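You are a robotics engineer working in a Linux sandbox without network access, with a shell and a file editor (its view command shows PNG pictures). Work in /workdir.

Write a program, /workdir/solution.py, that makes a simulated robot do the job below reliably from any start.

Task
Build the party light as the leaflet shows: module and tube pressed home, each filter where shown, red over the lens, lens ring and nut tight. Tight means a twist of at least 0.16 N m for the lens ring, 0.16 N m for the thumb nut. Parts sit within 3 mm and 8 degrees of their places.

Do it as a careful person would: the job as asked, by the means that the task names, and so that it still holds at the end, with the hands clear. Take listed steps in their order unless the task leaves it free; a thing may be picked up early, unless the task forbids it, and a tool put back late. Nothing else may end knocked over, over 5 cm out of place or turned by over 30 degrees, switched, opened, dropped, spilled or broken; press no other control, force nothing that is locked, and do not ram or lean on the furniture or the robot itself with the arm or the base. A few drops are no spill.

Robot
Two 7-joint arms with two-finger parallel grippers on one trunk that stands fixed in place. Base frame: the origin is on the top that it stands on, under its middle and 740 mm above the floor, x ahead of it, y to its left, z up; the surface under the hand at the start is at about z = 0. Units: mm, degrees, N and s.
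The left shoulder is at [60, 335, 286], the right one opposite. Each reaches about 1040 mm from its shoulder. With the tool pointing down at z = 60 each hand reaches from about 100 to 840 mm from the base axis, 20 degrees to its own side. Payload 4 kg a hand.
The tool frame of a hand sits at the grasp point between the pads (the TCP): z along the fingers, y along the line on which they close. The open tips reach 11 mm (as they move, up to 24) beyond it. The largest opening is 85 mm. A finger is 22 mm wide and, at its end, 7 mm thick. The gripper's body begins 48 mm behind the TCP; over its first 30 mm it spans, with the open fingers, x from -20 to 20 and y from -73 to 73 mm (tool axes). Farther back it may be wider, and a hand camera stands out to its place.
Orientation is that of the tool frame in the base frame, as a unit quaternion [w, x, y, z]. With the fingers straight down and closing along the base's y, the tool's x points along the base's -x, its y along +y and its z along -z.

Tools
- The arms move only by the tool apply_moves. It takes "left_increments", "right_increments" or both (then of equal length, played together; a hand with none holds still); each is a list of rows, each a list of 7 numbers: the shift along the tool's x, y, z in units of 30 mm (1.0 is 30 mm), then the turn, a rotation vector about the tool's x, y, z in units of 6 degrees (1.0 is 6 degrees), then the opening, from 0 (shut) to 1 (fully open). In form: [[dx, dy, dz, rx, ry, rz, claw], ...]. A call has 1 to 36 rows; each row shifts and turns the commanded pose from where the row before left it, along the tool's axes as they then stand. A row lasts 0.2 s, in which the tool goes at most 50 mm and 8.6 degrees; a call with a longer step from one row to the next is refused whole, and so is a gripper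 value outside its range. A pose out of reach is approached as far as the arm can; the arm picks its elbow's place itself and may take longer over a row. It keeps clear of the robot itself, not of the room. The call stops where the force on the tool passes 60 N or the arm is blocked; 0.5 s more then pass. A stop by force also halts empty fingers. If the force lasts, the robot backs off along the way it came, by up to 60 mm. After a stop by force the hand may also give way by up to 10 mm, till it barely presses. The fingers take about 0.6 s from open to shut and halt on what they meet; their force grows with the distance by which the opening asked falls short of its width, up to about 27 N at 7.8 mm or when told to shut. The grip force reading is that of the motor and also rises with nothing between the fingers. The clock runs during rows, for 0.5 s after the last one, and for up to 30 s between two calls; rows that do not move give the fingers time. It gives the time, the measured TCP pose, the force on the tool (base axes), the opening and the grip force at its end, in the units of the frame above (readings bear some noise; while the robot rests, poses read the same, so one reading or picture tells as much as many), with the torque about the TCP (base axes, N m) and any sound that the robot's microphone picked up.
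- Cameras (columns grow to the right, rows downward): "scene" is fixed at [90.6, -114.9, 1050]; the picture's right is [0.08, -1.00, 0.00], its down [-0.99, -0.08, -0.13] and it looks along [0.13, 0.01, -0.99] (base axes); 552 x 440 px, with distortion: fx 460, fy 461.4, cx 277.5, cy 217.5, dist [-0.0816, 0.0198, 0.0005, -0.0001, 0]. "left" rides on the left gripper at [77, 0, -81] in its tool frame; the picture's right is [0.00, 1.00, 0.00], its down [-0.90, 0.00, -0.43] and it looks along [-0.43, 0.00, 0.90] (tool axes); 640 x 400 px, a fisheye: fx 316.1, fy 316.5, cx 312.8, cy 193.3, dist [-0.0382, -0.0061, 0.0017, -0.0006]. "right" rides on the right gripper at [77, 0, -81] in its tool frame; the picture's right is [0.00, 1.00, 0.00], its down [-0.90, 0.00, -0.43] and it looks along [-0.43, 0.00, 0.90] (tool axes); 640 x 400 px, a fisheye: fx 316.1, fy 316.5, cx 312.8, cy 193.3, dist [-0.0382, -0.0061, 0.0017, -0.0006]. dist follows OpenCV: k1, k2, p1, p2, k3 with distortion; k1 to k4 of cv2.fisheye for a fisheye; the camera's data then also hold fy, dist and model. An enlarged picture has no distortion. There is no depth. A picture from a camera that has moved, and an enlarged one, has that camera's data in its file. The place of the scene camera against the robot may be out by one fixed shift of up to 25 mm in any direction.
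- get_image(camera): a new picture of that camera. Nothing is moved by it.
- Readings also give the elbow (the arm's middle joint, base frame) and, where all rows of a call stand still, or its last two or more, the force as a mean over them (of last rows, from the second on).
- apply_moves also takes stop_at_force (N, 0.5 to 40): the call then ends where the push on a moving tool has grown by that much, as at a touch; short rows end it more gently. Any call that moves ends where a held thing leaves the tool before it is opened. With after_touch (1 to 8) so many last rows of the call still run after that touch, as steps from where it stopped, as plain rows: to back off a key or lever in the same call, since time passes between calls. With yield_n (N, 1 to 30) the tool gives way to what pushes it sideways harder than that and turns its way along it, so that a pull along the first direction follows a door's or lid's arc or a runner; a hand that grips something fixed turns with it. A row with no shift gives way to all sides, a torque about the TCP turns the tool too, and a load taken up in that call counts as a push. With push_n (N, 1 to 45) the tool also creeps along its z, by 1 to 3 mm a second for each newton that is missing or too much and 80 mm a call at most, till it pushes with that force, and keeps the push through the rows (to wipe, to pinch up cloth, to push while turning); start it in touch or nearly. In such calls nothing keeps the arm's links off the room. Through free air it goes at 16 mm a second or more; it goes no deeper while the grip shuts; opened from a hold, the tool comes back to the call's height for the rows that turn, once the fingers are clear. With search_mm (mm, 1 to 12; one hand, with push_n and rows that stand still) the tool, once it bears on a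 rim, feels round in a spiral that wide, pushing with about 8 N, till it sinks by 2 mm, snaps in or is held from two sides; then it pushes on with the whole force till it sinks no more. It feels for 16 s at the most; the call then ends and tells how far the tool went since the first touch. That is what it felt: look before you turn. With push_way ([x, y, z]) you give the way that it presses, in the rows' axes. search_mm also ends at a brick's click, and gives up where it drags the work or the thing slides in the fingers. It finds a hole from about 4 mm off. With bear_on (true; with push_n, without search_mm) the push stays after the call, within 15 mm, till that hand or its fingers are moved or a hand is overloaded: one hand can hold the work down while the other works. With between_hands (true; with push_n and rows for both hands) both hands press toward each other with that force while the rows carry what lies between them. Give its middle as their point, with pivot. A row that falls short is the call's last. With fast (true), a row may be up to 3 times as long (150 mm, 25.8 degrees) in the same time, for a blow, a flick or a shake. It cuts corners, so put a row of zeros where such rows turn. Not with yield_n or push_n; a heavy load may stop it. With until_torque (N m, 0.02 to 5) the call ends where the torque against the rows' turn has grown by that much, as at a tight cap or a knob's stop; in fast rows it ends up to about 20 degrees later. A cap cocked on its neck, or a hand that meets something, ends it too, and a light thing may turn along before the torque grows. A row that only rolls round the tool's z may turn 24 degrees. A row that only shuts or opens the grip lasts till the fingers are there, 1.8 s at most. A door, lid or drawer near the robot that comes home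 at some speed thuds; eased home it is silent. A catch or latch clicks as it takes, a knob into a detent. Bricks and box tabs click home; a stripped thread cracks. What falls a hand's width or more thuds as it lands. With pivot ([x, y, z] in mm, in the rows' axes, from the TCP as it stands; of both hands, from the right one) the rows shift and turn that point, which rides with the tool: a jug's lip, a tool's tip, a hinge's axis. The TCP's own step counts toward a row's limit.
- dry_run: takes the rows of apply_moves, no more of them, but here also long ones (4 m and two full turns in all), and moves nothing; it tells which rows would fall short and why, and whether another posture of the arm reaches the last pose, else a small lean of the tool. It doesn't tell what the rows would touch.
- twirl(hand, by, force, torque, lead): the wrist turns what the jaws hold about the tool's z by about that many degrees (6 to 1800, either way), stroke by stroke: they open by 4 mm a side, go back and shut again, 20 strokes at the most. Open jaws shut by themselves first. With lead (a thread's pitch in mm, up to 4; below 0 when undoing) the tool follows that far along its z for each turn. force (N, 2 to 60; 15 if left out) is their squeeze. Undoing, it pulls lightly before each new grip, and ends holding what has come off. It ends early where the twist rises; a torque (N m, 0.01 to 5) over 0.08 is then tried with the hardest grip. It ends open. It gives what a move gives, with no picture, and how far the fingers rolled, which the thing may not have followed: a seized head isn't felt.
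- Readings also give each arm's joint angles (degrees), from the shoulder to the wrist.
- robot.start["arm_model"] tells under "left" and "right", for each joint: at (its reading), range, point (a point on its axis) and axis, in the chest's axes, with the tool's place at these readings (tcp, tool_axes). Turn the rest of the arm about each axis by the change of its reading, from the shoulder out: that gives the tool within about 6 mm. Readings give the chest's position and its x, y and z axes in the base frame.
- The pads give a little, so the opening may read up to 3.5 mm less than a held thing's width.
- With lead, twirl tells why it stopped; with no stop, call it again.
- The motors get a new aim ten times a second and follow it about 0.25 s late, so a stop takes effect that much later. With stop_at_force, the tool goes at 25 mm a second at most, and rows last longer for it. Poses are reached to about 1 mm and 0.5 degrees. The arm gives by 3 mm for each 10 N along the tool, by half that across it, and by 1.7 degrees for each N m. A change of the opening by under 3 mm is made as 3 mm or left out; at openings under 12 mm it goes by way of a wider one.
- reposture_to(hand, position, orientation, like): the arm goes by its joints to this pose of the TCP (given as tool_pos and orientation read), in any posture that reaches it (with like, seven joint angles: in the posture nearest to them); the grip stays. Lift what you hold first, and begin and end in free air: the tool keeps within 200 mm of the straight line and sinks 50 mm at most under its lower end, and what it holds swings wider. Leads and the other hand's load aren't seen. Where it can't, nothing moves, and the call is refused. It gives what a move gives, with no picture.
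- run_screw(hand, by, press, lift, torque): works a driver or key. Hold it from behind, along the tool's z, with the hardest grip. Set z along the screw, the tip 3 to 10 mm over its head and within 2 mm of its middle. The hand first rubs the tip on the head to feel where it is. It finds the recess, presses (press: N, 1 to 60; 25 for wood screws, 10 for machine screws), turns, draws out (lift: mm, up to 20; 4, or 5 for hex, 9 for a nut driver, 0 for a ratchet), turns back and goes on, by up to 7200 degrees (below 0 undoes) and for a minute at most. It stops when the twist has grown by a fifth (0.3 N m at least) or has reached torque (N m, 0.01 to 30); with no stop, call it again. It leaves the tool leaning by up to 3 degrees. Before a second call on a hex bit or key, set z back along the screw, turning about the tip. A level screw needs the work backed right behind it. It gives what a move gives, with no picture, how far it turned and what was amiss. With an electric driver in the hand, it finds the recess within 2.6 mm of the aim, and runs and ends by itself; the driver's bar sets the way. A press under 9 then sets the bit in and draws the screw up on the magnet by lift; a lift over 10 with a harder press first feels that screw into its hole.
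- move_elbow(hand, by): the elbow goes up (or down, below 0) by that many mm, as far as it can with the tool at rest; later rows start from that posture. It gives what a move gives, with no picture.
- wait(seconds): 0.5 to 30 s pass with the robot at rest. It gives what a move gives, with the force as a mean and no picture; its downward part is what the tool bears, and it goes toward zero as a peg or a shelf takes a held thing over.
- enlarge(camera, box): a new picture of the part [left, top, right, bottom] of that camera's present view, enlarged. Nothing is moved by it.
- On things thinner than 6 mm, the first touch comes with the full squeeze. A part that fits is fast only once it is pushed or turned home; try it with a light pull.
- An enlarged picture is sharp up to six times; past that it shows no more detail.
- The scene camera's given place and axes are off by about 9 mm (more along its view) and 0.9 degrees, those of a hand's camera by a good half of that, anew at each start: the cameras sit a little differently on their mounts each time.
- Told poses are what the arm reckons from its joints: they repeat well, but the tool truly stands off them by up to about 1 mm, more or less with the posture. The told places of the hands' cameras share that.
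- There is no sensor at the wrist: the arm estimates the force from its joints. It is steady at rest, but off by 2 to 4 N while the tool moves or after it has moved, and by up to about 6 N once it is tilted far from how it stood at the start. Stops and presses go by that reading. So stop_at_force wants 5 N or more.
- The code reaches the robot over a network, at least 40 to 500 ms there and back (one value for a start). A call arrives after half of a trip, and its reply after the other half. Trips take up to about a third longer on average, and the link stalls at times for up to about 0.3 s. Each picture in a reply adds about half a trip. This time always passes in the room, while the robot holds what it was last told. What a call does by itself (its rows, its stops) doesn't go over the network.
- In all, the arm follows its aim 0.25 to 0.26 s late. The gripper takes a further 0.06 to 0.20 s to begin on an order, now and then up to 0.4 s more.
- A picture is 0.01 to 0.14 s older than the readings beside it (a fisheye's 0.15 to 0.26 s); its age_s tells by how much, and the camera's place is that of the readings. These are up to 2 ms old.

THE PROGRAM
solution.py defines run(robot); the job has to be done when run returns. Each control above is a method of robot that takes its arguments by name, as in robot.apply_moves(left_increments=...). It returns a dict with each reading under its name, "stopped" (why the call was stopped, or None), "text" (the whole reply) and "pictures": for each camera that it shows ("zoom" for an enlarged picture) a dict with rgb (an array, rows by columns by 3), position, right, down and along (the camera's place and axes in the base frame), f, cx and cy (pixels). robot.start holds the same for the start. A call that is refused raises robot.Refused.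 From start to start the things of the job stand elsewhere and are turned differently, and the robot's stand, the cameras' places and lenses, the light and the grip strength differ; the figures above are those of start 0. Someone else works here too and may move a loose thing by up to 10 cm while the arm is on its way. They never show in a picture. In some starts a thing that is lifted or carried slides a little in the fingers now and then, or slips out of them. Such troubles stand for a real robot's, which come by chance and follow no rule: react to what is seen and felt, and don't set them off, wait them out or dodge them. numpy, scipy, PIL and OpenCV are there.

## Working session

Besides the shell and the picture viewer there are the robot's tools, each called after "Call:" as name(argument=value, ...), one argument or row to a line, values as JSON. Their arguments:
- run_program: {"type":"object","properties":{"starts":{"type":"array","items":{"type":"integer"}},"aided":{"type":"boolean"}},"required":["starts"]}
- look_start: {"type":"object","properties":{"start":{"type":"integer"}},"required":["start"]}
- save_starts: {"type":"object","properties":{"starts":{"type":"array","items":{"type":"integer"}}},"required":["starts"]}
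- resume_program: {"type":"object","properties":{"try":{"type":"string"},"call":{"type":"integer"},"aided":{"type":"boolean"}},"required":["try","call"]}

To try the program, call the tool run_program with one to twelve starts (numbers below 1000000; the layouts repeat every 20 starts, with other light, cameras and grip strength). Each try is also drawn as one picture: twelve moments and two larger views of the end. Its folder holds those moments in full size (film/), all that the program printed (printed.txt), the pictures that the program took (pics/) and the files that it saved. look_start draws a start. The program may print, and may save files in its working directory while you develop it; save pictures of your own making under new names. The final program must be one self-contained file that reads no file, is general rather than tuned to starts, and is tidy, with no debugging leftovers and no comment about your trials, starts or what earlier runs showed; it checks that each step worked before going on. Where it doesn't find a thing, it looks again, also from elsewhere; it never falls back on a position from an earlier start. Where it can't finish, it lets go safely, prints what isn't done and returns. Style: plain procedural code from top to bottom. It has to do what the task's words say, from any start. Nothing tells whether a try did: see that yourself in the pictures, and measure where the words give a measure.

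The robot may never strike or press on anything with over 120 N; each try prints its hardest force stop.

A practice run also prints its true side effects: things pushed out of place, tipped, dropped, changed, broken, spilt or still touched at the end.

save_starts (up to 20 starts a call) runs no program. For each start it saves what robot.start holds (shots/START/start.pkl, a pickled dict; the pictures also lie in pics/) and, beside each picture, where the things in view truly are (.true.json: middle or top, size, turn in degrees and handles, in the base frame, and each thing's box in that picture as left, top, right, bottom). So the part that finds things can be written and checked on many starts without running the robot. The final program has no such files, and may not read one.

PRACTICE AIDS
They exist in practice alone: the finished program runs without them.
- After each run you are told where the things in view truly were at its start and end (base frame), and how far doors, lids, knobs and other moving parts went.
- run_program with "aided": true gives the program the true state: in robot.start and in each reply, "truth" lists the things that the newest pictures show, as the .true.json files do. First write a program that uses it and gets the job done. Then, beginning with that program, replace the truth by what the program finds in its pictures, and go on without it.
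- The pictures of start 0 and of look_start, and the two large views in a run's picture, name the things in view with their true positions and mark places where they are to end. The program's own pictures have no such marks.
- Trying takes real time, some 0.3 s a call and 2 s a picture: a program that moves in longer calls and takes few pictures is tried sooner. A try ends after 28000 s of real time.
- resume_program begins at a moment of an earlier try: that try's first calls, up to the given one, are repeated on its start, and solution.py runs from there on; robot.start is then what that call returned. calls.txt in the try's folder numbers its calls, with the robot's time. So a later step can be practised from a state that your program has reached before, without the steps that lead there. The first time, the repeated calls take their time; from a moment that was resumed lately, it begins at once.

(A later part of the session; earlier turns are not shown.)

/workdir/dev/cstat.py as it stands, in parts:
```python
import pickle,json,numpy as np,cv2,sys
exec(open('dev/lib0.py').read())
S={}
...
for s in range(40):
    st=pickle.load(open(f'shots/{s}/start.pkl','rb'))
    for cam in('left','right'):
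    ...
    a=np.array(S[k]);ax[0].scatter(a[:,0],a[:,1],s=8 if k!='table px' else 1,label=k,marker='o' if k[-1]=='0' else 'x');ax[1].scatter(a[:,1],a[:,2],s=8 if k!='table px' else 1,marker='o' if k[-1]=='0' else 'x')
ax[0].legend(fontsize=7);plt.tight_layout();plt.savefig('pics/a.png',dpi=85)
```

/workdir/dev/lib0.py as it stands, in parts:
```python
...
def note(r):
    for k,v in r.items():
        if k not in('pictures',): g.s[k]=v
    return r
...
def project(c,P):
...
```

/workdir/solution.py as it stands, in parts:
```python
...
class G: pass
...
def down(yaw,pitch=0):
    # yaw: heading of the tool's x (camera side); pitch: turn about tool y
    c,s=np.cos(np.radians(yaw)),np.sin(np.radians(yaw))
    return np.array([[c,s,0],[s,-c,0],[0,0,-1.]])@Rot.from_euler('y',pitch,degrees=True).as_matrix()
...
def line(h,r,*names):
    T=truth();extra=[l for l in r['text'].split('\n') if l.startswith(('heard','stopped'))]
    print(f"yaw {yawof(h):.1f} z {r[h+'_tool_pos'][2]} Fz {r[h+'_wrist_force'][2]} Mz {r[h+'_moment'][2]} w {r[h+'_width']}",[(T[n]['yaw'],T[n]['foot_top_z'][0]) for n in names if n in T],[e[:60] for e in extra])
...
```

```bash
mkdir -p /workdir/src && cd /workdir && python3 - <<'EOF'
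import pickle,numpy as np
for s in range(20):
    st=pickle.load(open(f'shots/{s}/start.pkl','rb'))
    print(s,st['left_tool_pos'],st['left_orientation'],st['right_tool_pos'],st['right_orientation'],st['left_width'],st['right_width'],[round(st['pictures'][h]['f'],1) for h in('left','right')],st['pictures']['left']['rgb'].shape)
print(st.keys(),st['pictures']['left'].keys())
EOF
cat > dev/ortho.py <<'EOF'
import pickle,sys
exec(open('dev/lib0.py').read())
def ortho(c,z=0,x=(-150,900),y=(-950,800),s=2.5):
    X,Y=np.meshgrid(np.arange(x[1],x[0],-s),np.arange(y[1],y[0],-s),indexing='ij')
    uv=project(c,np.c_[X.ravel(),Y.ravel(),0*X.ravel()+z]).reshape(*X.shape,2).astype(np.float32)
    im=cv2.remap(c['rgb'],uv[...,0],uv[...,1],1)[...,::-1].copy()
    for gx in range(-100,900,100):cv2.putText(im,str(gx),(0,int((x[1]-gx)/s)),0,.35,(0,255,255));im[int((x[1]-gx)/s),::6]=(0,255,255)
    for gy in range(-900,800,200):cv2.putText(im,str(gy),(int((y[1]-gy)/s),10),0,.35,(0,255,255));im[::6,int((y[1]-gy)/s)]=(0,255,255)
    return im
ims=[]
for s,h in((7,'left'),(12,'left'),(16,'left'),(3,'right')):
    st=pickle.load(open(f'shots/{s}/start.pkl','rb'));ims.append(ortho(st['pictures'][h]))
cv2.imwrite('pics/a.png',np.vstack([np.hstack(ims[:2]),np.hstack(ims[2:])]))
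EOF
python3 dev/ortho.py
```

```text
0 [413.0, 203.0, 347.9] [0.0, -0.002, 1.0, 0.0] [475.5, -263.6, 264.9] [0.0, 0.0, 1.0, 0.0] 85.1 85.1 [316.1, 316.1] (400, 640, 3)
1 [434.3, 150.7, 357.3] [0.0, 0.0, 1.0, 0.0] [423.7, -179.1, 362.3] [0.0, 0.0, 1.0, 0.001] 85.3 85.3 [316.1, 316.1] (400, 640, 3)
2 [508.0, 290.7, 304.5] [0.0, 0.0, 1.0, 0.0] [359.6, -110.6, 354.7] [0.0, 0.0, 1.0, 0.0] 85.1 85.1 [316.1, 316.1] (400, 640, 3)
3 [409.1, 357.8, 360.0] [0.001, 0.0, 1.0, 0.0] [376.1, 10.1, 281.6] [0.0, 0.0, 1.0, 0.0] 85.3 85.3 [316.1, 316.1] (400, 640, 3)
4 [436.7, 144.5, 319.1] [0.001, -0.001, 1.0, -0.001] [470.2, -273.6, 334.9] [0.0, -0.001, 1.0, 0.003] 85.3 85.3 [316.1, 316.1] (400, 640, 3)
5 [478.6, 259.1, 279.1] [0.0, -0.001, 1.0, 0.0] [442.3, -127.1, 316.9] [0.001, 0.0, 1.0, 0.001] 85.2 85.2 [316.1, 316.1] (400, 640, 3)
6 [439.4, 134.2, 307.3] [0.0, 0.0, 1.0, 0.0] [427.5, -169.1, 274.4] [0.0, 0.0, 1.0, 0.0] 85.3 85.3 [316.1, 316.1] (400, 640, 3)
7 [449.5, 96.5, 272.3] [0.0, 0.001, 1.0, 0.001] [415.6, -196.1, 350.1] [0.001, 0.0, 1.0, 0.0] 85.1 85.1 [316.1, 316.1] (400, 640, 3)
8 [451.1, 89.0, 270.7] [0.0, 0.0, 1.0, -0.001] [475.8, -379.7, 282.5] [0.003, -0.005, 1.0, -0.001] 85.2 85.2 [316.1, 316.1] (400, 640, 3)
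9 [449.3, 95.9, 254.9] [0.0, 0.0, 1.0, 0.0] [374.6, -267.3, 341.9] [0.001, 0.0, 1.0, 0.0] 85.1 85.1 [316.1, 316.1] (400, 640, 3)
10 [458.2, -36.8, 364.5] [0.001, 0.001, 1.0, -0.001] [423.0, -579.0, 324.6] [0.0, -0.002, 1.0, 0.001] 85.2 85.2 [316.1, 316.1] (400, 640, 3)
11 [504.7, 402.8, 301.4] [0.0, 0.0, 1.0, 0.0] [371.9, -52.4, 324.3] [0.0, -0.001, 1.0, 0.0] 85.3 85.3 [316.1, 316.1] (400, 640, 3)
12 [414.5, 351.9, 352.0] [0.001, -0.001, 1.0, 0.0] [453.4, -80.9, 302.8] [0.001, 0.0, 1.0, 0.001] 85.1 85.1 [316.1, 316.1] (400, 640, 3)
13 [412.6, 203.2, 349.8] [0.0, -0.001, 1.0, 0.0] [362.6, -101.4, 362.6] [0.0, 0.0, 1.0, 0.0] 85.2 85.2 [316.1, 316.1] (400, 640, 3)
14 [412.9, 202.4, 345.1] [0.001, 0.0, 1.0, 0.0] [489.5, -235.2, 307.2] [0.0, -0.001, 1.0, 0.0] 85.2 85.2 [316.1, 316.1] (400, 640, 3)
15 [446.2, 114.5, 263.5] [0.001, 0.0, 1.0, 0.0] [458.7, -291.7, 356.9] [0.001, 0.0, 1.0, 0.0] 85.2 85.2 [316.1, 316.1] (400, 640, 3)
16 [451.7, -85.6, 311.2] [0.0, 0.0, 1.0, 0.0] [334.7, -518.8, 265.9] [0.001, 0.002, 1.0, 0.0] 85.3 85.3 [316.1, 316.1] (400, 640, 3)
17 [424.8, 176.8, 315.6] [0.001, 0.0, 1.0, 0.0] [443.3, -121.0, 280.0] [0.0, 0.0, 1.0, 0.0] 85.3 85.3 [316.1, 316.1] (400, 640, 3)
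18 [416.0, 196.4, 319.4] [0.004, 0.003, 1.0, 0.003] [427.8, -168.8, 322.7] [0.0, 0.0, 1.0, 0.0] 85.2 85.2 [316.1, 316.1] (400, 640, 3)
19 [440.5, 130.7, 302.3] [0.0, 0.0, 1.0, 0.0] [429.1, -164.3, 338.0] [-0.001, 0.002, 1.0, 0.001] 85.3 85.3 [316.1, 316.1] (400, 640, 3)
dict_keys(['stopped', 'text', 'time', 'left_tool_pos', 'left_orientation', 'left_wrist_force', 'left_moment', 'left_width', 'left_gripper_force', 'left_joint angles', 'left_elbow', 'right_tool_pos', 'right_orientation', 'right_wrist_force', 'right_moment', 'right_width', 'right_gripper_force', 'right_joint angles', 'right_elbow', 'chest position', 'chest axes', 'pictures', 'arm_model']) dict_keys(['position', 'right', 'down', 'along', 'f', 'cx', 'cy', 'fy', 'dist', 'model', 'age_s', 'rgb'])
```

View /workdir/pics/a.png

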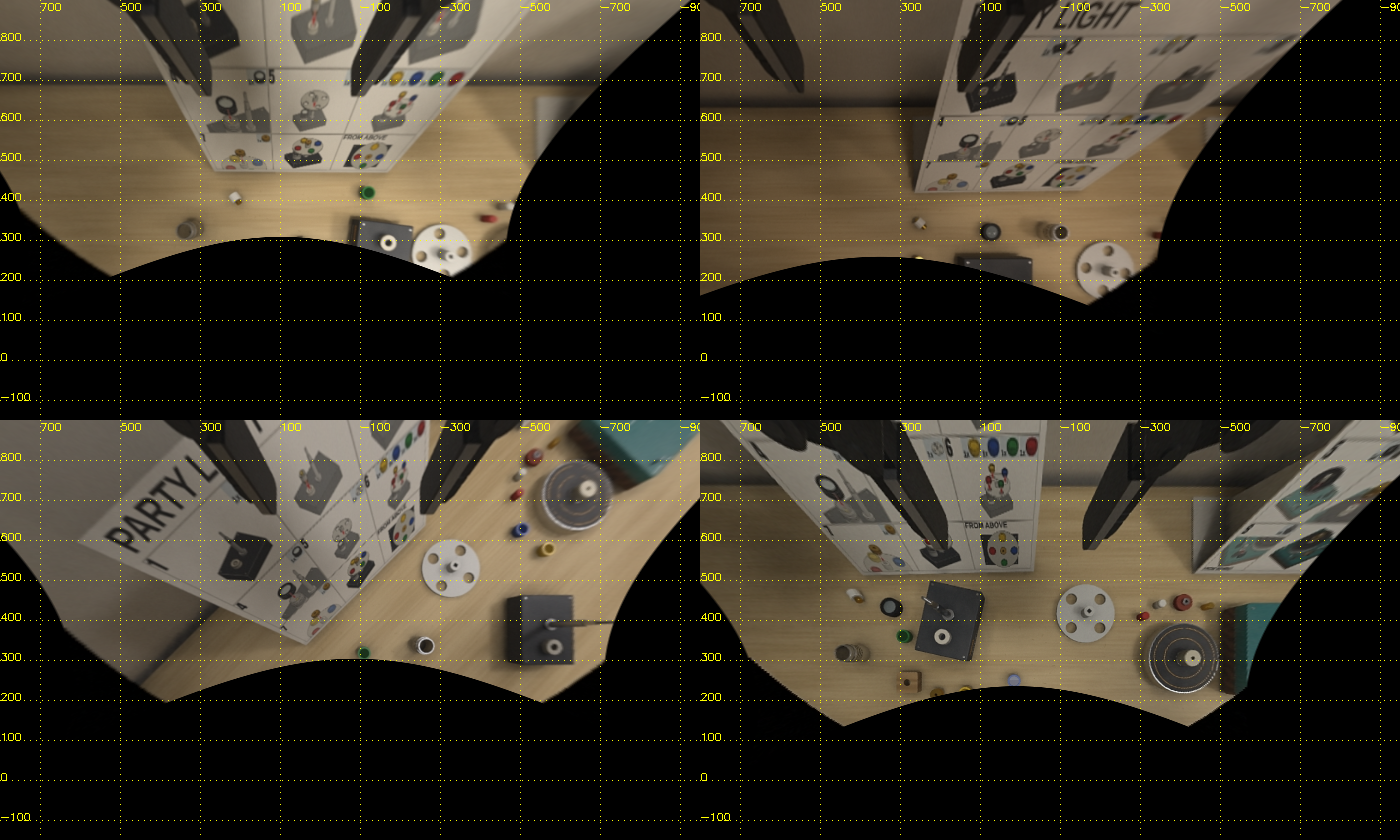

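```bash
cd /workdir && cat > src/a_head.py <<'EOF'
"""Builds the party light: module, tube, lens ring, wheel, four filters, thumb nut.

The hand cameras find each part by its colours and then fit its edges. A part is
measured on the table, again in the fingers and again when it has been let go.
Lengths are in mm and angles in degrees. A tool pose is (x, y, z, yaw, pitch):
yaw is the heading of the camera's side, and pitch leans the fingers that way.
The pose of a thing is a 4 x 4 matrix with its origin at the foot of its axis.
"""
from types import SimpleNamespace

import cv2
import numpy as np
from scipy.ndimage import distance_transform_edt, map_coordinates
from scipy.spatial.transform import Rotation

UP = np.array([0.0, 0.0, 1.0])
SIDE = {"left": 1, "right": -1}
OTHER = {"left": "right", "right": "left"}
UPPER_ARM, FOREARM, WRIST = 420.8, 314.4, 309.5
HIGH = 330

# A shape is (solids, hollows). Each of them is a drum (x, y, radius, foot, top)
# or a box (x, y, half length, half width, foot, top).
SPOKES = [(50, 0), (0, 50), (-50, 0), (0, -50)]
FILTER = ([(0, 0, 13, 0, 5), (0, 0, 15.9, 5, 17)], [(0, 0, 12, 15, 17)])
SHAPES = {
    "housing": (
        [(38, 0, 80, 60, 0, 40), (0, 0, 17, 40, 50), (50, 0, 13, 40, 45),
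         (50, 0, 7, 45, 97), (50, 0, 4.5, 4.5, 97, 113), (50, 0, 3, 113, 132)],
        [(0, 0, 7, 41, 50)],
    ),
    "module": ([(0, 0, 7, 0, 9), (0, 0, 11.7, 9, 27)], []),
    "tube": ([(0, 0, 20, 0, 34), (0, 0, 18, 34, 42)], [(0, 0, 15.5, 0, 42)]),
    "ring": ([(0, 0, 21.9, 0, 16)], [(0, 0, 15, 15.5, 16)]),
    "wheel": (
        [(0, 0, 72, 0, 5), (0, 0, 12, 5, 24)],
        [(x, y, 13.5, 0, 5) for x, y in SPOKES] + [(0, 0, 4.7, 4.7, 0, 24)],
    ),
    "red": FILTER, "yellow": FILTER, "blue": FILTER, "green": FILTER,
    "nut": ([(0, 0, 13.9, 0, 16)], [(0, 0, 3.5, 0, 16)]),
}

state = SimpleNamespace()


class Trouble(Exception):
    """A step did not go as planned."""


# ---------------------------------------------------------------- geometry

def frame(place=(0, 0, 0), turn=(0, 0, 0)):
    pose = np.eye(4)
    pose[:3, :3] = Rotation.from_rotvec(np.radians(turn)).as_matrix()
    pose[:3, 3] = place
    return pose


def carried(pose, points):
    return points @ pose[:3, :3].T + pose[:3, 3]


def local(pose, points):
    return (points - pose[:3, 3]) @ pose[:3, :3]


def heading(vector):
    return np.degrees(np.arctan2(vector[..., 1], vector[..., 0]))


def wrapped(angle):
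    return (angle + 180) % 360 - 180


def length(vector):
    return np.linalg.norm(vector, axis=-1)


def circle(radius, count):
    angle = np.linspace(0, 2 * np.pi, count, endpoint=False)
    return radius * np.c_[np.cos(angle), np.sin(angle), 0 * angle]


def gap_to_solid(solid, points):
    x, y, z = points[..., 0] - solid[0], points[..., 1] - solid[1], points[..., 2]
    if len(solid) == 5:
        sideways = np.hypot(x, y) - solid[2]
    else:
        sideways = np.maximum(abs(x) - solid[2], abs(y) - solid[3])
    return np.maximum(sideways, np.maximum(solid[-2] - z, z - solid[-1]))


def gap_to(shape, pose, points):
    """How far points are from a shape; below zero inside it."""
    points = local(pose, points)
    gap = np.min([gap_to_solid(solid, points) for solid in shape[0]], axis=0)
    for *outline, foot, top in shape[1]:
        gap = np.maximum(gap, -gap_to_solid((*outline, foot - 0.3, top + 0.3), points))
    return gap


# ---------------------------------------------------------------- the arms

def tool_axes(poses):
    yaw, pitch = np.radians(poses[..., 3]), np.radians(poses[..., 4])
    c, s, cp, sp = np.cos(yaw), np.sin(yaw), np.cos(pitch), np.sin(pitch)
    rows = [[c * cp, s, c * sp], [s * cp, -c, s * sp], [sp, 0 * c, -cp]]
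    return np.stack([np.stack(row, -1) for row in rows], -2)


def tool_frame(pose):
    result = frame(pose[:3])
    result[:3, :3] = tool_axes(np.asarray(pose, float))
    return result


def raised(pose, by):
    return pose + np.array([0, 0, by, 0, 0])


def tips(width):
    """How far the finger tips reach beyond the TCP at this opening."""
    return -32.6 + np.sqrt(57.15 ** 2 - (width / 2 - 4.9) ** 2)


def shoulder(hand):
    return np.array([60.0, 330.0 * SIDE[hand], 286.0])


def posture(hand, poses):
    """The joint angles with the elbow up, and the elbow's place."""
    axes = tool_axes(poses)
    along = axes[..., 2]
    reach = poses[..., :3] - WRIST * along - shoulder(hand)
    span, swing = length(reach), np.radians(heading(reach))

    def corner(a, b, opposite):
        return np.arccos(np.clip((a * a + b * b - opposite ** 2) / (2 * a * b), -1, 1))

    def about(axis, a, b):
        return np.arctan2(np.sum(np.cross(a, b) * axis, -1), np.sum(a * b, -1))

    bend = np.pi - corner(UPPER_ARM, FOREARM, span)
    lean = np.arccos(reach[..., 2] / span) - corner(UPPER_ARM, span, FOREARM)
    outward = np.stack([np.cos(swing), np.sin(swing), 0 * swing], -1)
    upper = outward * np.sin(lean)[..., None] + UP * np.cos(lean)[..., None]
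    fore = outward * np.sin(lean + bend)[..., None] + UP * np.cos(lean + bend)[..., None]
    hinge = np.cross(fore, along)
    side = SIDE[hand]
    joints = [-side * swing, lean, 0 * lean, bend, side * about(fore, np.cross(UP, outward), hinge),
              np.arccos(np.clip(np.sum(fore * along, -1), -1, 1)),
              side * about(along, hinge, -axes[..., 1])]
    return np.degrees(np.stack(joints, -1)), shoulder(hand) + UPPER_ARM * upper


def joint_room(hand, poses):
    """Degrees left to the nearest end of the joints' useful ranges."""
    joints = posture(hand, poses)[0]
    low = np.array([-150, -110, -90, 22, -125, -90, -169])
    high = np.array([150, 110, 90, 141, 125, 112, 169])
    return np.minimum(joints - low, high - joints).min(-1)


def arm_balls(hand, poses, width):
    """Balls that cover hand and arm: their middles, radii, and a weight for the gap of each."""
    half, end = width / 2, tips(width)
    pairs = [(7.5, half + 3.8, end - 3.5, 3.8, 3), (5, half + 8, end - 13, 7.5, 2),
             (4, half + 11, end - 26, 10, 2), (0, half + 19, end - 48, 16, 1),
             (0, 18, -68, 22, 1), (0, 52, -70, 22, 1)]
    balls = [(i * x, j * y, z, r, w) for x, y, z, r, w in pairs for i in {1, -1 if x else 1} for j in (1, -1)]
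    balls += [(x, j * y, z, r, 1) for x, y, z, r in [(81, 10, -98, 24), (57, 22, -150, 34)] for j in (1, -1)]
    balls += [(-40, 0, -102, 26, 1)] + [(0, 0, -z, 46, 1) for z in range(110, 311, 40)]
    balls = np.array(balls, float)
    middles = poses[:, None, :3] + balls[:, :3] @ tool_axes(poses).transpose(0, 2, 1)
    wrist, elbow = middles[:, -1:], posture(hand, poses)[1][:, None]
    share = np.linspace(0.2, 1, 5)[:, None]
    middles = np.concatenate([middles, wrist + share * (elbow - wrist),
                              elbow + share * (shoulder(hand) - elbow)], 1)
    return middles, np.r_[balls[:, 3], [50] * 10], np.r_[balls[:, 4], [1] * 10]


def fingers(width):
    """The two fingers as a shape in the tool frame, a little larger than they are."""
    half, end = width / 2, tips(width)
    steps = [(4, 11.5, 4.3, end - 39, end + 0.5), (11, 12, 6, end - 45, end - 5),
             (17, 15, 17, end - 90, end - 30)]
    return [(0, j * (half + y), hx, hy, low, high) for y, hx, hy, low, high in steps for j in (1, -1)], []
EOF
cat > src/b_move.py <<'EOF'


# ---------------------------------------------------------------- room and routes

def obstacles(skip):
    stand = [(0, 0, 62, 0, 110), (-80, 0, 110, 32, 0, 450)]
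    stand += [(*shoulder(hand)[:2], 52, 0, 230) for hand in SIDE]
    found = [((stand, []), np.eye(4))]
    for pose in state.leaflets:
        found.append((([(70, 0, 70, 222, 0, 315)], []), pose @ frame(turn=(0, 30, 0))))
        found.append((([(705, 0, 500, 2000, -100, 2000)], []), pose))
    return found + [((SHAPES[name][0], []), pose) for name, pose in state.things.items() if name not in skip]


def clearance(hand, poses, width, skip=(), load=None):
    """The least gap, for each pose, between the arm with its load and all that is known to be about."""
    middles, radii, weights = arm_balls(hand, poses, width)
    if load is not None:
        middles = np.concatenate([middles, poses[:, None, :3] + load @ tool_axes(poses).transpose(0, 2, 1)], 1)
        radii, weights = np.r_[radii, [0] * len(load)], np.r_[weights, [1] * len(load)]
    gaps = [middles[..., 2]] + [gap_to(shape, pose, middles) for shape, pose in obstacles(skip)]
    gaps += [np.maximum(on_map(spread, middles), middles[..., 2] - top) for spread, top in state.clutter]
    idle, sizes, _ = arm_balls(OTHER[hand], state.aim[OTHER[hand]][None], 85)
    large = sizes > 20
    gaps.append((length(middles[:, :, None] - idle[0, large]) - sizes[large] - 10).min(-1))
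    return ((np.min(gaps, axis=0) - radii) * weights).min(-1)


def between(a, b, step=45, turn=8):
    count = int(np.ceil(max(length(b[:3] - a[:3]) / step, length(b[3:] - a[3:]) / turn, 1)))
    return list(np.linspace(a, b, count + 1)[1:])


def sweep(hand, a, b):
    """Poses from a to b along an arc round the arm's base."""
    base = shoulder(hand)[:2]
    ends = [np.r_[heading(p[:2] - base), length(p[:2] - base), p[2:]] for p in (a, b)]
    arc = np.radians(abs(ends[1][0] - ends[0][0])) * max(ends[0][1], ends[1][1])
    count = int(np.ceil(max(np.hypot(arc, ends[1][1] - ends[0][1]) / 44, length(b[3:] - a[3:]) / 7.9, 1)))
    return [np.r_[base + r * np.array([np.cos(np.radians(t)), np.sin(np.radians(t))]), rest]
            for t, r, *rest in np.linspace(*ends, count + 1)[1:]]


def route(hand, goal):
    """The lowest clear way to a pose: straight up, across, straight down."""
    start, width = state.aim[hand], state.opening[hand] or state.read[hand + "_width"]
    load = None
    if state.held:
        load = carried(state.held.pose, rim_points(state.held.name))
    floor = max(start[2], goal[2])
    yaws = sorted(start[3] + wrapped(goal[3] - start[3]) + np.array([0, 360, -360]), key=lambda y: abs(y - start[3]))
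    for height in [floor] + [z for z in range(100, 441, 40) if z > floor]:
        for level in (False, True):
            for yaw in yaws:
                end = np.r_[goal[:3], yaw, goal[4]]
                stops = [raised(start, height - start[2]), raised(end, height - end[2])]
                if level:
                    stops[1:1] = [np.r_[stop[:4], 0] for stop in stops]
                across = [stops[0]] + [pose for a, b in zip(stops, stops[1:]) for pose in sweep(hand, a, b)]
                path = np.array(between(start, stops[0]) + across[1:] + between(stops[-1], end))
                steps = abs(np.diff(posture(hand, np.r_[[start], path])[0], axis=0))
                least = min(-2, joint_room(hand, start))
                if steps.max() > 45 or joint_room(hand, path).min() < least - 1:
                    continue
                fine = np.array(across + [(a + b) / 2 for a, b in zip(across, across[1:])])
                if clearance(hand, fine, width, load=load).min() > 18:
                    return list(path)
    return None


def rim_points(name):
    return np.concatenate([circle(r, 12) + z * UP for _, _, r, *ends in SHAPES[name][0] for z in ends])


# ---------------------------------------------------------------- moving

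def note(reply):
    state.read.update({key: value for key, value in reply.items() if key != "pictures"})
    state.heard += " ".join(line for line in reply["text"].splitlines() if line.startswith("heard"))
    return reply


def measured_frame(hand):
    w, x, y, z = state.read[hand + "_orientation"]
    pose = frame(state.read[hand + "_tool_pos"])
    pose[:3, :3] = Rotation.from_quat([x, y, z, w]).as_matrix()
    return pose


def measured(hand):
    pose = measured_frame(hand)
    yaw = heading(pose[:3, 1]) + 90
    return np.r_[pose[:3, 3], yaw, np.degrees(np.arctan2(pose[2, 0], -pose[2, 2]))]


def play(hand, path, rest=0, **options):
    """Runs through the poses, one a row. Tells whether a touch that was asked for ended it."""
    frames = [tool_frame(pose) for pose in [state.aim[hand], *path]]
    steps = [np.linalg.inv(a) @ b for a, b in zip(frames, frames[1:])] + [np.eye(4)] * rest
    rows = [[*step[:3, 3] / 30, *Rotation.from_matrix(step[:3, :3]).as_rotvec(degrees=True) / 6,
             state.opening[hand] / 85] for step in steps]
    if len(path):
        state.aim[hand] = np.array(path[-1])
    for first in range(0, len(rows), 36):
        part = np.array(rows[first:first + 36]).tolist()
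        reply = note(state.robot.apply_moves(**{hand + "_increments": part}, **options))
        if "as much as was asked" in (reply["stopped"] or ""):
            state.aim[hand][2] = measured(hand)[2]
            return True
        if reply["stopped"] or "out of reach" in reply["text"]:
            state.aim[hand] = measured(hand)
            raise Trouble(f"the {hand} arm stopped: {reply['stopped'] or 'out of reach'}")
    return False


def go(hand, goal, rest=0, step=45, **options):
    return play(hand, between(state.aim[hand], goal, step), rest, **options)


def settle_posture(hand, pose):
    """Goes to a pose by the joints and puts the elbow up. Needs free air."""
    x, y, z, w = Rotation.from_matrix(tool_axes(pose)).as_quat().tolist()
    like = posture(hand, pose)[0].tolist()
    try:
        note(state.robot.reposture_to(hand=hand, position=pose[:3].tolist(), orientation=[w, x, y, z], like=like))
    except state.robot.Refused as error:
        raise Trouble(f"the {hand} arm cannot change its posture: {error}")
    state.aim[hand] = np.array(pose)


def travel(hand, goal, rest=2):
    path = route(hand, goal)
    if path is None:
        raise Trouble(f"no clear way for the {hand} arm")
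    play(hand, path, rest)


def set_opening(hand, width):
    state.opening[hand] = width
    play(hand, [], rest=1)
    return state.read[hand + "_width"]


def park(hand):
    """Takes an arm out of the way, to its own side."""
    options = []
    for radius in (300, 380):
        for angle in range(0, 141, 10):
            swing = SIDE[hand] * angle
            place = carried(frame(shoulder(hand), (0, 0, swing)), np.array([radius, 0, 0]))
            options.append([*place[:2], HIGH, swing, 0, abs(angle - 90) + radius / 20])
    options = np.array(options)
    free = (clearance(hand, options[:, :5], 85) > 45) & (joint_room(hand, options[:, :5]) > 0)
    for *pose, _ in sorted(options[free], key=lambda option: option[-1]):
        path = route(hand, np.array(pose))
        if path:
            if length(path[-1] - state.aim[hand]) > 5:
                play(hand, path)
            return
    raise Trouble(f"no place to park the {hand} arm")
EOF
cat > dev/e3.py <<'EOF'

import pickle
def on_map(a,b): pass
def init(robot):
    state.robot=robot;state.read={};state.heard='';note(robot.start)
    state.aim={h:measured(h) for h in SIDE};state.opening={h:85 for h in SIDE};state.held=None
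    state.things={};state.clutter=[];state.leaflets=[]
MOUNT=frame((77,0,-81));MOUNT[:3,:3]=np.array([[0,1,0],[-.9025,0,-.4307],[-.4307,0,.9025]]).T
def px(h,P):
    x,y,z=local(measured_frame(h)@MOUNT,np.array(P,float));r=np.hypot(x,y)+1e-9;t=np.arctan2(r,z);s=316.1*t*(1-.0382*t*t)/r
    return 312.8+s*x,193.3+s*y,316.1/np.hypot(r,z)
N=[0]
def shot(h,tag,P=None,rad=0):
    if P is None:z=note(state.robot.get_image(camera=h))['pictures'][h]
    else:
        u,v,k=px(h,P);w=max(k*rad,30)
        z=state.robot.enlarge(camera=h,box=[int(max(0,u-w)),int(max(0,v-w)),int(min(640,u+w)),int(min(400,v+w))])['pictures']['zoom']
    N[0]+=1
    pickle.dump(dict(z,tool=measured_frame(h),hand=h,width=state.read[h+'_width'],tag=tag,truth=T),open(f'v{N[0]:03d}_{tag}.pkl','wb'))
def over(P,yaw,pitch,dist):
    R=tool_axes(np.array([0,0,0,yaw,pitch],float))
    return np.r_[np.array(P)-R@[-.4307,0,.9025]*dist-R@[77,0,-81],yaw,pitch]
T={}
def run(robot):
    init(robot)
    T.update({t['name']:t for t in robot.start['truth']})
    L=T['leaflet'];state.leaflets=[frame((*L['centre'][:2],0),(0,0,L['yaw']+90))@frame((-97,0,0))]
    H=T['party light housing'];state.things['housing']=frame((*H['centre'][:2],0),(0,0,H['yaw']))@frame((-38,0,0))
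    for h in SIDE:
        go(h,raised(state.aim[h],max(0,HIGH-state.aim[h][2])))
    for h in SIDE:park(h)
    for h in SIDE:
        s=SIDE[h]
        for k,(x,y) in enumerate([(300,280*s),(300,-30*s)]):
            yaw=heading(np.array([x,y])-shoulder(h)[:2])
            travel(h,over([x,y,0],yaw,25,440));shot(h,'raw');print(state.aim[h].round(),state.read[h+'_joint angles'])
            for w in ([85,40,0,85] if k==0 else [85]):
                set_opening(h,w);play(h,[],2);shot(h,'fingers',carried(measured_frame(h),np.array([11,0,0.])),60)
        az=heading(np.array(H['centre'][:2])-shoulder(h)[:2])
        for dy,p,d in [(0,25,330),(-110,0,300),(110,0,300),(0,-15,280)]:
            try:travel(h,over([*H['centre'][:2],40],az+dy,p,d));shot(h,'housing',[*H['centre'][:2],50],115)
            except Trouble as e:print(e)
        for n,tag in [('filter wheel','wheel'),('lens tube','tube'),('lens ring','ring'),('thumb nut','nut'),('led module','module'),('green filter','green'),('yellow filter','yellow')]:
            C=np.array(T[n]['centre']);az=heading(C[:2]-shoulder(h)[:2])
            if (C[1]>0)!=(h=='left'):continue
            for dy,p,d in [(0,25,220),(-100,0,180),(100,-25,170)]:
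                try:travel(h,over(C,az+dy,p,d+(50 if tag=='wheel' else 0)));shot(h,tag,C,90 if tag=='wheel' else 32)
                except Trouble as e:print(tag,e)
        try:
            travel(h,np.array([230,120.*s,200,30*s,-25]));shot(h,'trunk')
        except Trouble as e:print(e)
        park(h)
EOF
cat src/a_head.py src/b_move.py dev/e3.py > solution.py
```

```text
(no output)
```

Call:
run_program(
  starts=[2,6],
  aided=true,
)

```text
start 2: the program crashed; ended at 2 s after 2 calls; force stops 0; side effects: none; picture: runs/022_start2/film.png
truly, at the start (base frame, mm): party light housing middle [343.0, 38.0, 66.0], turned -17.0 degrees; filter wheel middle [419.0, -200.0, 12.0], turned 178.0 degrees; red filter middle [474.0, -89.0, 9.0], turned -119.0 degrees; green filter middle [364.0, 233.0, 9.0], turned -106.0 degrees; blue filter middle [150.0, -318.0, 9.0], turned -30.0 degrees; yellow filter middle [159.0, -139.0, 9.0], turned 6.0 degrees; led module middle [399.0, 298.0, 12.0], turned -87.0 degrees; lens tube middle [286.0, -92.0, 21.0], turned -71.0 degrees; lens ring middle [204.0, 88.0, 8.0], turned 78.0 degrees; thumb nut middle [210.0, -41.0, 8.0], turned -14.0 degrees; leaflet middle [609.0, 20.0, 133.0], turned -90.0 degrees; lamp holder block middle [245.0, 170.0, 8.0], turned -90.0 degrees
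truly, at the end (base frame, mm): party light housing middle [343.0, 38.0, 66.0], turned -17.0 degrees; filter wheel middle [419.0, -200.0, 12.0], turned 178.0 degrees; red filter middle [474.0, -89.0, 9.0], turned -119.0 degrees; green filter middle [364.0, 233.0, 9.0], turned -106.0 degrees; blue filter middle [150.0, -318.0, 9.0], turned -30.0 degrees; yellow filter middle [159.0, -139.0, 9.0], turned 6.0 degrees; led module middle [399.0, 298.0, 12.0], turned -87.0 degrees; lens tube middle [286.0, -92.0, 21.0], turned -71.0 degrees; lens ring middle [204.0, 88.0, 8.0], turned 78.0 degrees; thumb nut middle [210.0, -41.0, 8.0], turned -14.0 degrees; leaflet middle [609.0, 20.0, 133.0], turned -90.0 degrees; lamp holder block middle [245.0, 170.0, 8.0], turned -90.0 degrees
Traceback (most recent call last):
  File "solution.py", line 378, in run
    for h in SIDE:park(h)
                  ~~~~^^^
  File "solution.py", line 347, in park
    raise Trouble(f"no place to park the {hand} arm")
<run_path>.Trouble: no place to park the left arm

start 6: the program crashed; ended at 2 s after 2 calls; force stops 0; side effects: none; picture: runs/022_start6/film.png
truly, at the start (base frame, mm): party light housing middle [197.0, 32.0, 66.0], turned -7.0 degrees; filter wheel middle [372.0, -267.0, 12.0], turned 87.0 degrees; red filter middle [143.0, -260.0, 9.0], turned 121.0 degrees; green filter middle [63.0, 146.0, 9.0], turned 105.0 degrees; blue filter middle [276.0, -99.0, 9.0], turned -149.0 degrees; yellow filter middle [394.0, -6.0, 9.0], turned -109.0 degrees; led module middle [324.0, 173.0, 12.0], turned -36.0 degrees; lens tube middle [306.0, 270.0, 21.0], turned -110.0 degrees; lens ring middle [423.0, 91.0, 8.0], turned -113.0 degrees; thumb nut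 middle [333.0, -29.0, 8.0], turned 59.0 degrees; leaflet middle [603.0, 66.0, 133.0], turned -94.0 degrees; pitch knob middle [405.0, -400.0, 9.0], turned -90.0 degrees; lamp holder block middle [245.0, 170.0, 8.0], turned -90.0 degrees; volume knob middle [435.0, -440.0, 9.0], turned -90.0 degrees; platter middle [303.0, -485.0, 20.0], turned -90.0 degrees; idler wheel middle [440.0, -500.0, 8.0], turned -90.0 degrees
truly, at the end (base frame, mm): party light housing middle [197.0, 32.0, 66.0], turned -7.0 degrees; filter wheel middle [372.0, -267.0, 12.0], turned 87.0 degrees; red filter middle [143.0, -260.0, 9.0], turned 121.0 degrees; green filter middle [63.0, 146.0, 9.0], turned 105.0 degrees; blue filter middle [276.0, -99.0, 9.0], turned -149.0 degrees; yellow filter middle [394.0, -6.0, 9.0], turned -109.0 degrees; led module middle [324.0, 173.0, 12.0], turned -36.0 degrees; lens tube middle [306.0, 270.0, 21.0], turned -110.0 degrees; lens ring middle [423.0, 91.0, 8.0], turned -113.0 degrees; thumb nut middle [333.0, -29.0, 8.0], turned 59.0 degrees; leaflet middle [603.0, 66.0, 133.0], turned -94.0 degrees; lamp holder block middle [245.0, 170.0, 8.0], turned -90.0 degrees; pitch knob middle [405.0, -400.0, 9.0], turned -90.0 degrees; volume knob middle [435.0, -440.0, 9.0], turned -90.0 degrees
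Traceback (most recent call last):
  File "solution.py", line 378, in run
    for h in SIDE:park(h)
                  ~~~~^^^
  File "solution.py", line 347, in park
    raise Trouble(f"no place to park the {hand} arm")
<run_path>.Trouble: no place to park the left arm
```

```bash
cd /workdir && python3 - <<'EOF'
import re
s=open('src/b_move.py').read()
s=s.replace("""    middles, radii, weights = arm_balls(hand, poses, width)
    if load""","""    middles, radii, weights = (values[..., :-5, :] if values.ndim > 1 else values[:-5]
                               for values in arm_balls(hand, poses, width))
    if load""")
s=s.replace("52, 0, 230)","55, 0, 345)")
s=s.replace('''def park(hand):
    """Takes an arm out of the way, to its own side."""
    options = []''','''def parking_place(hand):
    """A pose out of the way, on the arm's own side."""
    options = []''')
i=s.index("    for *pose, _ in sorted(options[free]")
s=s[:i]+'''    if not free.any():
        raise Trouble(f"no place to park the {hand} arm")
    return min(options[free], key=lambda option: option[-1])[:5]


def park(hand):
    place = parking_place(hand)
    if length(place[:3] - state.aim[hand][:3]) > 5:
        travel(hand, place, rest=0)
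'''
open('src/b_move.py','w').write(s)
s=open('src/a_head.py').read().replace('HIGH = 330','HIGH = 350');open('src/a_head.py','w').write(s)
s=open('dev/e3.py').read().replace("for h in SIDE:park(h)","for h in SIDE:settle_posture(h,parking_place(h));print(state.aim[h],measured(h))");open('dev/e3.py','w').write(s)
EOF
cat > dev/mock.py <<'EOF'
import pickle,json,glob,numpy as np
from scipy.spatial.transform import Rotation as Rot
def truth(s):
    T={}
    for k in (s%20,s%20+20):
      for f in sorted(glob.glob(f'/workdir/shots/{k}/pics/*.true.json')):
        for t in json.load(open(f))['things']: T.setdefault(t['name'],t)
    return T
class Mock:
    class Refused(Exception):pass
    def __init__(s,n):
        s.start=pickle.load(open(f'/workdir/shots/{n}/start.pkl','rb'));s.start['truth']=list(truth(n).values());s.r=dict(s.start);s.rows=0
    def get(s,h):
        q=s.r[h+'_orientation'];return np.array(s.r[h+'_tool_pos'],float),Rot.from_quat([*q[1:],q[0]])
    def put(s,h,p,R):
        q=R.as_quat();s.r[h+'_orientation']=[q[3],*q[:3]];s.r[h+'_tool_pos']=list(p)
    def apply_moves(s,**k):
        for h in('left','right'):
            rows=k.get(h+'_increments',[]);assert len(rows)<=36
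            for row in rows:
                assert np.linalg.norm(row[:3])*30<=50 and (np.linalg.norm(row[3:6])*6<=8.6 or np.linalg.norm(row[:5])<1e-6),row
                p,R=s.get(h);s.put(h,p+R.apply(row[:3])*30,R*Rot.from_rotvec(np.array(row[3:6])*6,degrees=True));s.r[h+'_width']=row[6]*85;s.rows+=1
        return dict(s.r)
    def reposture_to(s,hand,position,orientation,like):
        s.r[hand+'_tool_pos']=position;s.r[hand+'_orientation']=orientation;return dict(s.r)
    def get_image(s,camera):return dict(s.r)
    def enlarge(s,camera,box):return dict(pictures=dict(zoom=s.r['pictures'][camera]))
EOF
cat src/a_head.py src/b_move.py dev/e3.py > solution.py; mkdir -p /tmp/w && cd /tmp/w && python3 - <<'EOF'
import sys,time;sys.path[:0]=['/workdir','/workdir/dev']
import solution as S,mock
for n in (2,6):
    t=time.time();m=mock.Mock(n);S.run(m);print(m.rows,time.time()-t)
EOF
```

```text
[ 60. 630. 350.  90.   0.] [ 60. 630. 350.  90.   0.]
[  60. -630.  350.  -90.    0.] [  60. -630.  350.  270.    0.]
[269. 286. 334. -12.  25.] [-31.4, 31.4, -61.2, 81.2, 27.3, 83.3, 150.7]
[282.  -4. 334. -56.  25.] [-31.4, 31.4, -61.2, 81.2, 27.3, 83.3, 150.7]
ring no clear way for the left arm
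module no clear way for the left arm
green no clear way for the left arm
[ 269. -286.  334.   12.   25.] [17.0, 9.4, -22.9, 88.2, 3.6, 83.2, 140.0]
[282.   4. 334.  56.  25.] [17.0, 9.4, -22.9, 88.2, 3.6, 83.2, 140.0]
tube no clear way for the right arm
nut no clear way for the right arm
nut no clear way for the right arm
yellow no clear way for the right arm
yellow no clear way for the right arm
719 0.9489099979400635
[ 60. 630. 350.  90.   0.] [ 60. 630. 350.  90.   0.]
[  60. -630.  350.  -90.    0.] [  60. -630.  350.  270.    0.]
[269. 286. 334. -12.  25.] [8.1, 18.9, -26.6, 85.8, 8.6, 77.3, 144.7]
[282.  -4. 334. -56.  25.] [8.1, 18.9, -26.6, 85.8, 8.6, 77.3, 144.7]
tube no clear way for the left arm
module no clear way for the left arm
green no clear way for the left arm
green no clear way for the left arm
green no clear way for the left arm
[ 269. -286.  334.   12.   25.] [-10.4, 20.6, -46.5, 94.5, 15.6, 71.6, 140.8]
[282.   4. 334.  56.  25.] [-10.4, 20.6, -46.5, 94.5, 15.6, 71.6, 140.8]
no clear way for the right arm
wheel no clear way for the right arm
nut no clear way for the right arm
721 0.8573586940765381
```

```bash
cd /workdir && python3 - <<'EOF'
s=open('dev/e3.py').read()
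s=s.replace("try:travel(h,over(C,az+dy,p,d+(50 if tag=='wheel' else 0)));shot","try:\n                    G=over(C,az+dy,p,d+(50 if tag=='wheel' else 0))\n                    if clearance(h,G[None],85)[0]<20:continue\n                    travel(h,G);shot")
s=s.replace("    for h in SIDE:\n        go(h","    state.things['tube']=frame((*T['lens tube']['centre'][:2],0))\n    for h in SIDE:\n        go(h")
open('dev/e3.py','w').write(s)
EOF
cat src/a_head.py src/b_move.py dev/e3.py > solution.py; cd /tmp/w && python3 - <<'EOF' | tail -1
import sys,time;sys.path[:0]=['/workdir','/workdir/dev']
import solution as S,mock
for n in (2,6):
    t=time.time();m=mock.Mock(n);S.run(m);print(m.rows,time.time()-t)
EOF
```

```text
686 1.195422887802124
```

Call:
run_program(
  starts=[2,6],
  aided=true,
)

```text
start 2: the program crashed; ended at 104 s after 46 calls; force stops 0; side effects: none; picture: runs/023_start2/film.png
truly, at the start (base frame, mm): party light housing middle [343.0, 38.0, 66.0], turned -17.0 degrees; filter wheel middle [419.0, -200.0, 12.0], turned 178.0 degrees; red filter middle [474.0, -89.0, 9.0], turned -119.0 degrees; green filter middle [364.0, 233.0, 9.0], turned -106.0 degrees; blue filter middle [150.0, -318.0, 9.0], turned -30.0 degrees; yellow filter middle [159.0, -139.0, 9.0], turned 6.0 degrees; led module middle [399.0, 298.0, 12.0], turned -87.0 degrees; lens tube middle [286.0, -92.0, 21.0], turned -71.0 degrees; lens ring middle [204.0, 88.0, 8.0], turned 78.0 degrees; thumb nut middle [210.0, -41.0, 8.0], turned -14.0 degrees; leaflet middle [609.0, 20.0, 133.0], turned -90.0 degrees; lamp holder block middle [245.0, 170.0, 8.0], turned -90.0 degrees
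truly, at the end (base frame, mm): party light housing middle [343.0, 38.0, 66.0], turned -17.0 degrees; filter wheel middle [419.0, -200.0, 12.0], turned 178.0 degrees; red filter middle [474.0, -89.0, 9.0], turned -119.0 degrees; green filter middle [364.0, 233.0, 9.0], turned -106.0 degrees; blue filter middle [150.0, -318.0, 9.0], turned -30.0 degrees; yellow filter middle [159.0, -139.0, 9.0], turned 6.0 degrees; led module middle [399.0, 298.0, 12.0], turned -87.0 degrees; lens tube middle [286.0, -92.0, 21.0], turned -71.0 degrees; lens ring middle [204.0, 88.0, 8.0], turned 78.0 degrees; thumb nut middle [210.0, -41.0, 8.0], turned -14.0 degrees; turntable plinth middle [320.0, -740.0, 29.0], turned -90.0 degrees; platter middle [303.0, -485.0, 20.0], turned -90.0 degrees
[ 60. 630. 350.  90.   0.] [ 5.97000000e+01  6.30100000e+02  3.49900000e+02  8.98378614e+01
 -8.11551972e-02]
[  60. -630.  350.  -90.    0.] [ 5.96000000e+01 -6.29800000e+02  3.50100000e+02  2.69838090e+02
  8.06970168e-02]
[269. 286. 334. -12.  25.] [-37.9, -36.9, -14.1, 127.2, -24.9, 69.6, 41.5]
[282.  -4. 334. -56.  25.] [-37.7, -20.0, -68.8, 109.5, -33.8, 57.7, 36.0]
module no clear way for the left arm
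green no clear way for the left arm
Traceback (most recent call last):
  File "solution.py", line 406, in run
    park(h)
    ~~~~^^^
  File "solution.py", line 350, in park
    travel(hand, place, rest=0)
    ~~~~~~^^^^^^^^^^^^^^^^^^^^^
  File "solution.py", line 323, in travel
    play(hand, path, rest)
    ~~~~^^^^^^^^^^^^^^^^^^
  File "solution.py", line 300, in play
    raise Trouble(f"the {hand} arm stopped: {reply['stopped'] or 'out of reach'}")
<run_path>.Trouble: the left arm stopped: out of reach

start 6: the program crashed; ended at 197 s after 91 calls; force stops 0; side effects: none; picture: runs/023_start6/film.png
truly, at the start (base frame, mm): party light housing middle [197.0, 32.0, 66.0], turned -7.0 degrees; filter wheel middle [372.0, -267.0, 12.0], turned 87.0 degrees; red filter middle [143.0, -260.0, 9.0], turned 121.0 degrees; green filter middle [63.0, 146.0, 9.0], turned 105.0 degrees; blue filter middle [276.0, -99.0, 9.0], turned -149.0 degrees; yellow filter middle [394.0, -6.0, 9.0], turned -109.0 degrees; led module middle [324.0, 173.0, 12.0], turned -36.0 degrees; lens tube middle [306.0, 270.0, 21.0], turned -110.0 degrees; lens ring middle [423.0, 91.0, 8.0], turned -113.0 degrees; thumb nut middle [333.0, -29.0, 8.0], turned 59.0 degrees; leaflet middle [603.0, 66.0, 133.0], turned -94.0 degrees; pitch knob middle [405.0, -400.0, 9.0], turned -90.0 degrees; lamp holder block middle [245.0, 170.0, 8.0], turned -90.0 degrees; volume knob middle [435.0, -440.0, 9.0], turned -90.0 degrees; platter middle [303.0, -485.0, 20.0], turned -90.0 degrees; idler wheel middle [440.0, -500.0, 8.0], turned -90.0 degrees
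truly, at the end (base frame, mm): party light housing middle [197.0, 32.0, 66.0], turned -7.0 degrees; filter wheel middle [372.0, -267.0, 12.0], turned 87.0 degrees; red filter middle [143.0, -260.0, 9.0], turned 121.0 degrees; green filter middle [63.0, 146.0, 9.0], turned 105.0 degrees; blue filter middle [276.0, -99.0, 9.0], turned -149.0 degrees; yellow filter middle [394.0, -6.0, 9.0], turned -109.0 degrees; led module middle [324.0, 173.0, 12.0], turned -36.0 degrees; lens tube middle [306.0, 270.0, 21.0], turned -110.0 degrees; lens ring middle [423.0, 91.0, 8.0], turned -113.0 degrees; thumb nut middle [333.0, -29.0, 8.0], turned 59.0 degrees; platter middle [303.0, -485.0, 20.0], turned -90.0 degrees; turntable plinth middle [320.0, -740.0, 29.0], turned -90.0 degrees; motor pulley middle [430.0, -560.0, 8.0], turned -90.0 degrees
[ 60. 630. 350.  90.   0.] [ 5.97000000e+01  6.30100000e+02  3.50600000e+02  9.01620810e+01
 -1.62080981e-01]
[  60. -630.  350.  -90.    0.] [ 6.01000000e+01 -6.30400000e+02  3.50100000e+02 -8.98379190e+01
 -1.62080981e-01]
[269. 286. 334. -12.  25.] [-39.0, -36.9, -14.7, 127.1, -25.3, 69.9, 42.1]
[282.  -4. 334. -56.  25.] [-38.2, -20.2, -68.8, 109.7, -34.4, 57.9, 36.9]
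module no clear way for the left arm
green no clear way for the left arm
green no clear way for the left arm
[ 269. -286.  334.   12.   25.] [-27.1, -35.4, -11.4, 127.2, -20.0, 66.2, 33.0]
[282.   4. 334.  56.  25.] [-23.0, -10.5, -66.2, 109.8, -18.6, 50.5, 20.0]
no clear way for the right arm
wheel no clear way for the right arm
nut no clear way for the right arm
Traceback (most recent call last):
  File "solution.py", line 406, in run
    park(h)
    ~~~~^^^
  File "solution.py", line 350, in park
    travel(hand, place, rest=0)
    ~~~~~~^^^^^^^^^^^^^^^^^^^^^
  File "solution.py", line 323, in travel
    play(hand, path, rest)
    ~~~~^^^^^^^^^^^^^^^^^^
  File "solution.py", line 300, in play
    raise Trouble(f"the {hand} arm stopped: {reply['stopped'] or 'out of reach'}")
<run_path>.Trouble: the right arm stopped: out of reach
```

```bash
cd /workdir; ls runs/023_start2 | tr '\n' ' '
```

```text
calls.txt film film.png pics printed.txt solution.py v001_raw.pkl v002_fingers.pkl v003_fingers.pkl v004_fingers.pkl v005_fingers.pkl v006_raw.pkl v007_fingers.pkl v008_housing.pkl v009_housing.pkl v010_housing.pkl v011_housing.pkl v012_ring.pkl v013_ring.pkl v014_module.pkl v015_module.pkl v016_green.pkl v017_green.pkl v018_trunk.pkl 
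```

```bash
cd /workdir && head -8 runs/023_start2/calls.txt; python3 - <<'EOF'
import numpy as np
from scipy.spatial.transform import Rotation as Rot
def fk(s,q,sg):
    R=Rot.identity();p=np.array([60,330*s,286.])
    for a,b,l in((-s*q[0],q[1],420.8),(sg*s*q[2],q[3],314.4),(s*q[4],q[5],309.5)):
        R=R*Rot.from_euler('ZY',[a,b],degrees=True);p=p+R.apply([0,0,l])
    R=(R*Rot.from_euler('Z',s*q[6]+180,degrees=True)).as_matrix()
    return p.round(),np.degrees(np.arctan2(R[1,0],R[0,0])).round(1),np.degrees(np.arcsin(R[2,:2])).round(1)
for sg in(1,-1):
    print(fk(1,[-37.7,-20.0,-68.8,109.5,-33.8,57.7,36.0],sg),fk(-1,[-23.0,-10.5,-66.2,109.8,-18.6,50.5,20.0],sg),fk(1,[-4.9,10.8,-30.1,88.5,5.4,82.1,154.4],sg))
EOF
```

```text
1 1.1 s apply_moves
2 2.0 s apply_moves
3 10.4 s reposture_to
4 18.3 s reposture_to
5 22.5 s apply_moves
6 22.6 s get_image
7 23.5 s apply_moves
8 24.6 s apply_moves
(array([295.,  -2., 339.]), np.float64(-56.3), array([25. ,  0.2])) (array([295.,   5., 337.]), np.float64(56.1), array([25.4,  0.1])) (array([420., 202., 347.]), np.float64(-179.9), array([-0. , -0.1]))
(array([ 64., 714., 432.]), np.float64(100.6), array([35.5, 32.9])) (array([ 132., -729.,  363.]), np.float64(-85.2), array([ 28.2, -18.6])) (array([360., 564., 352.]), np.float64(-121.0), array([-4.6,  9.7]))
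```

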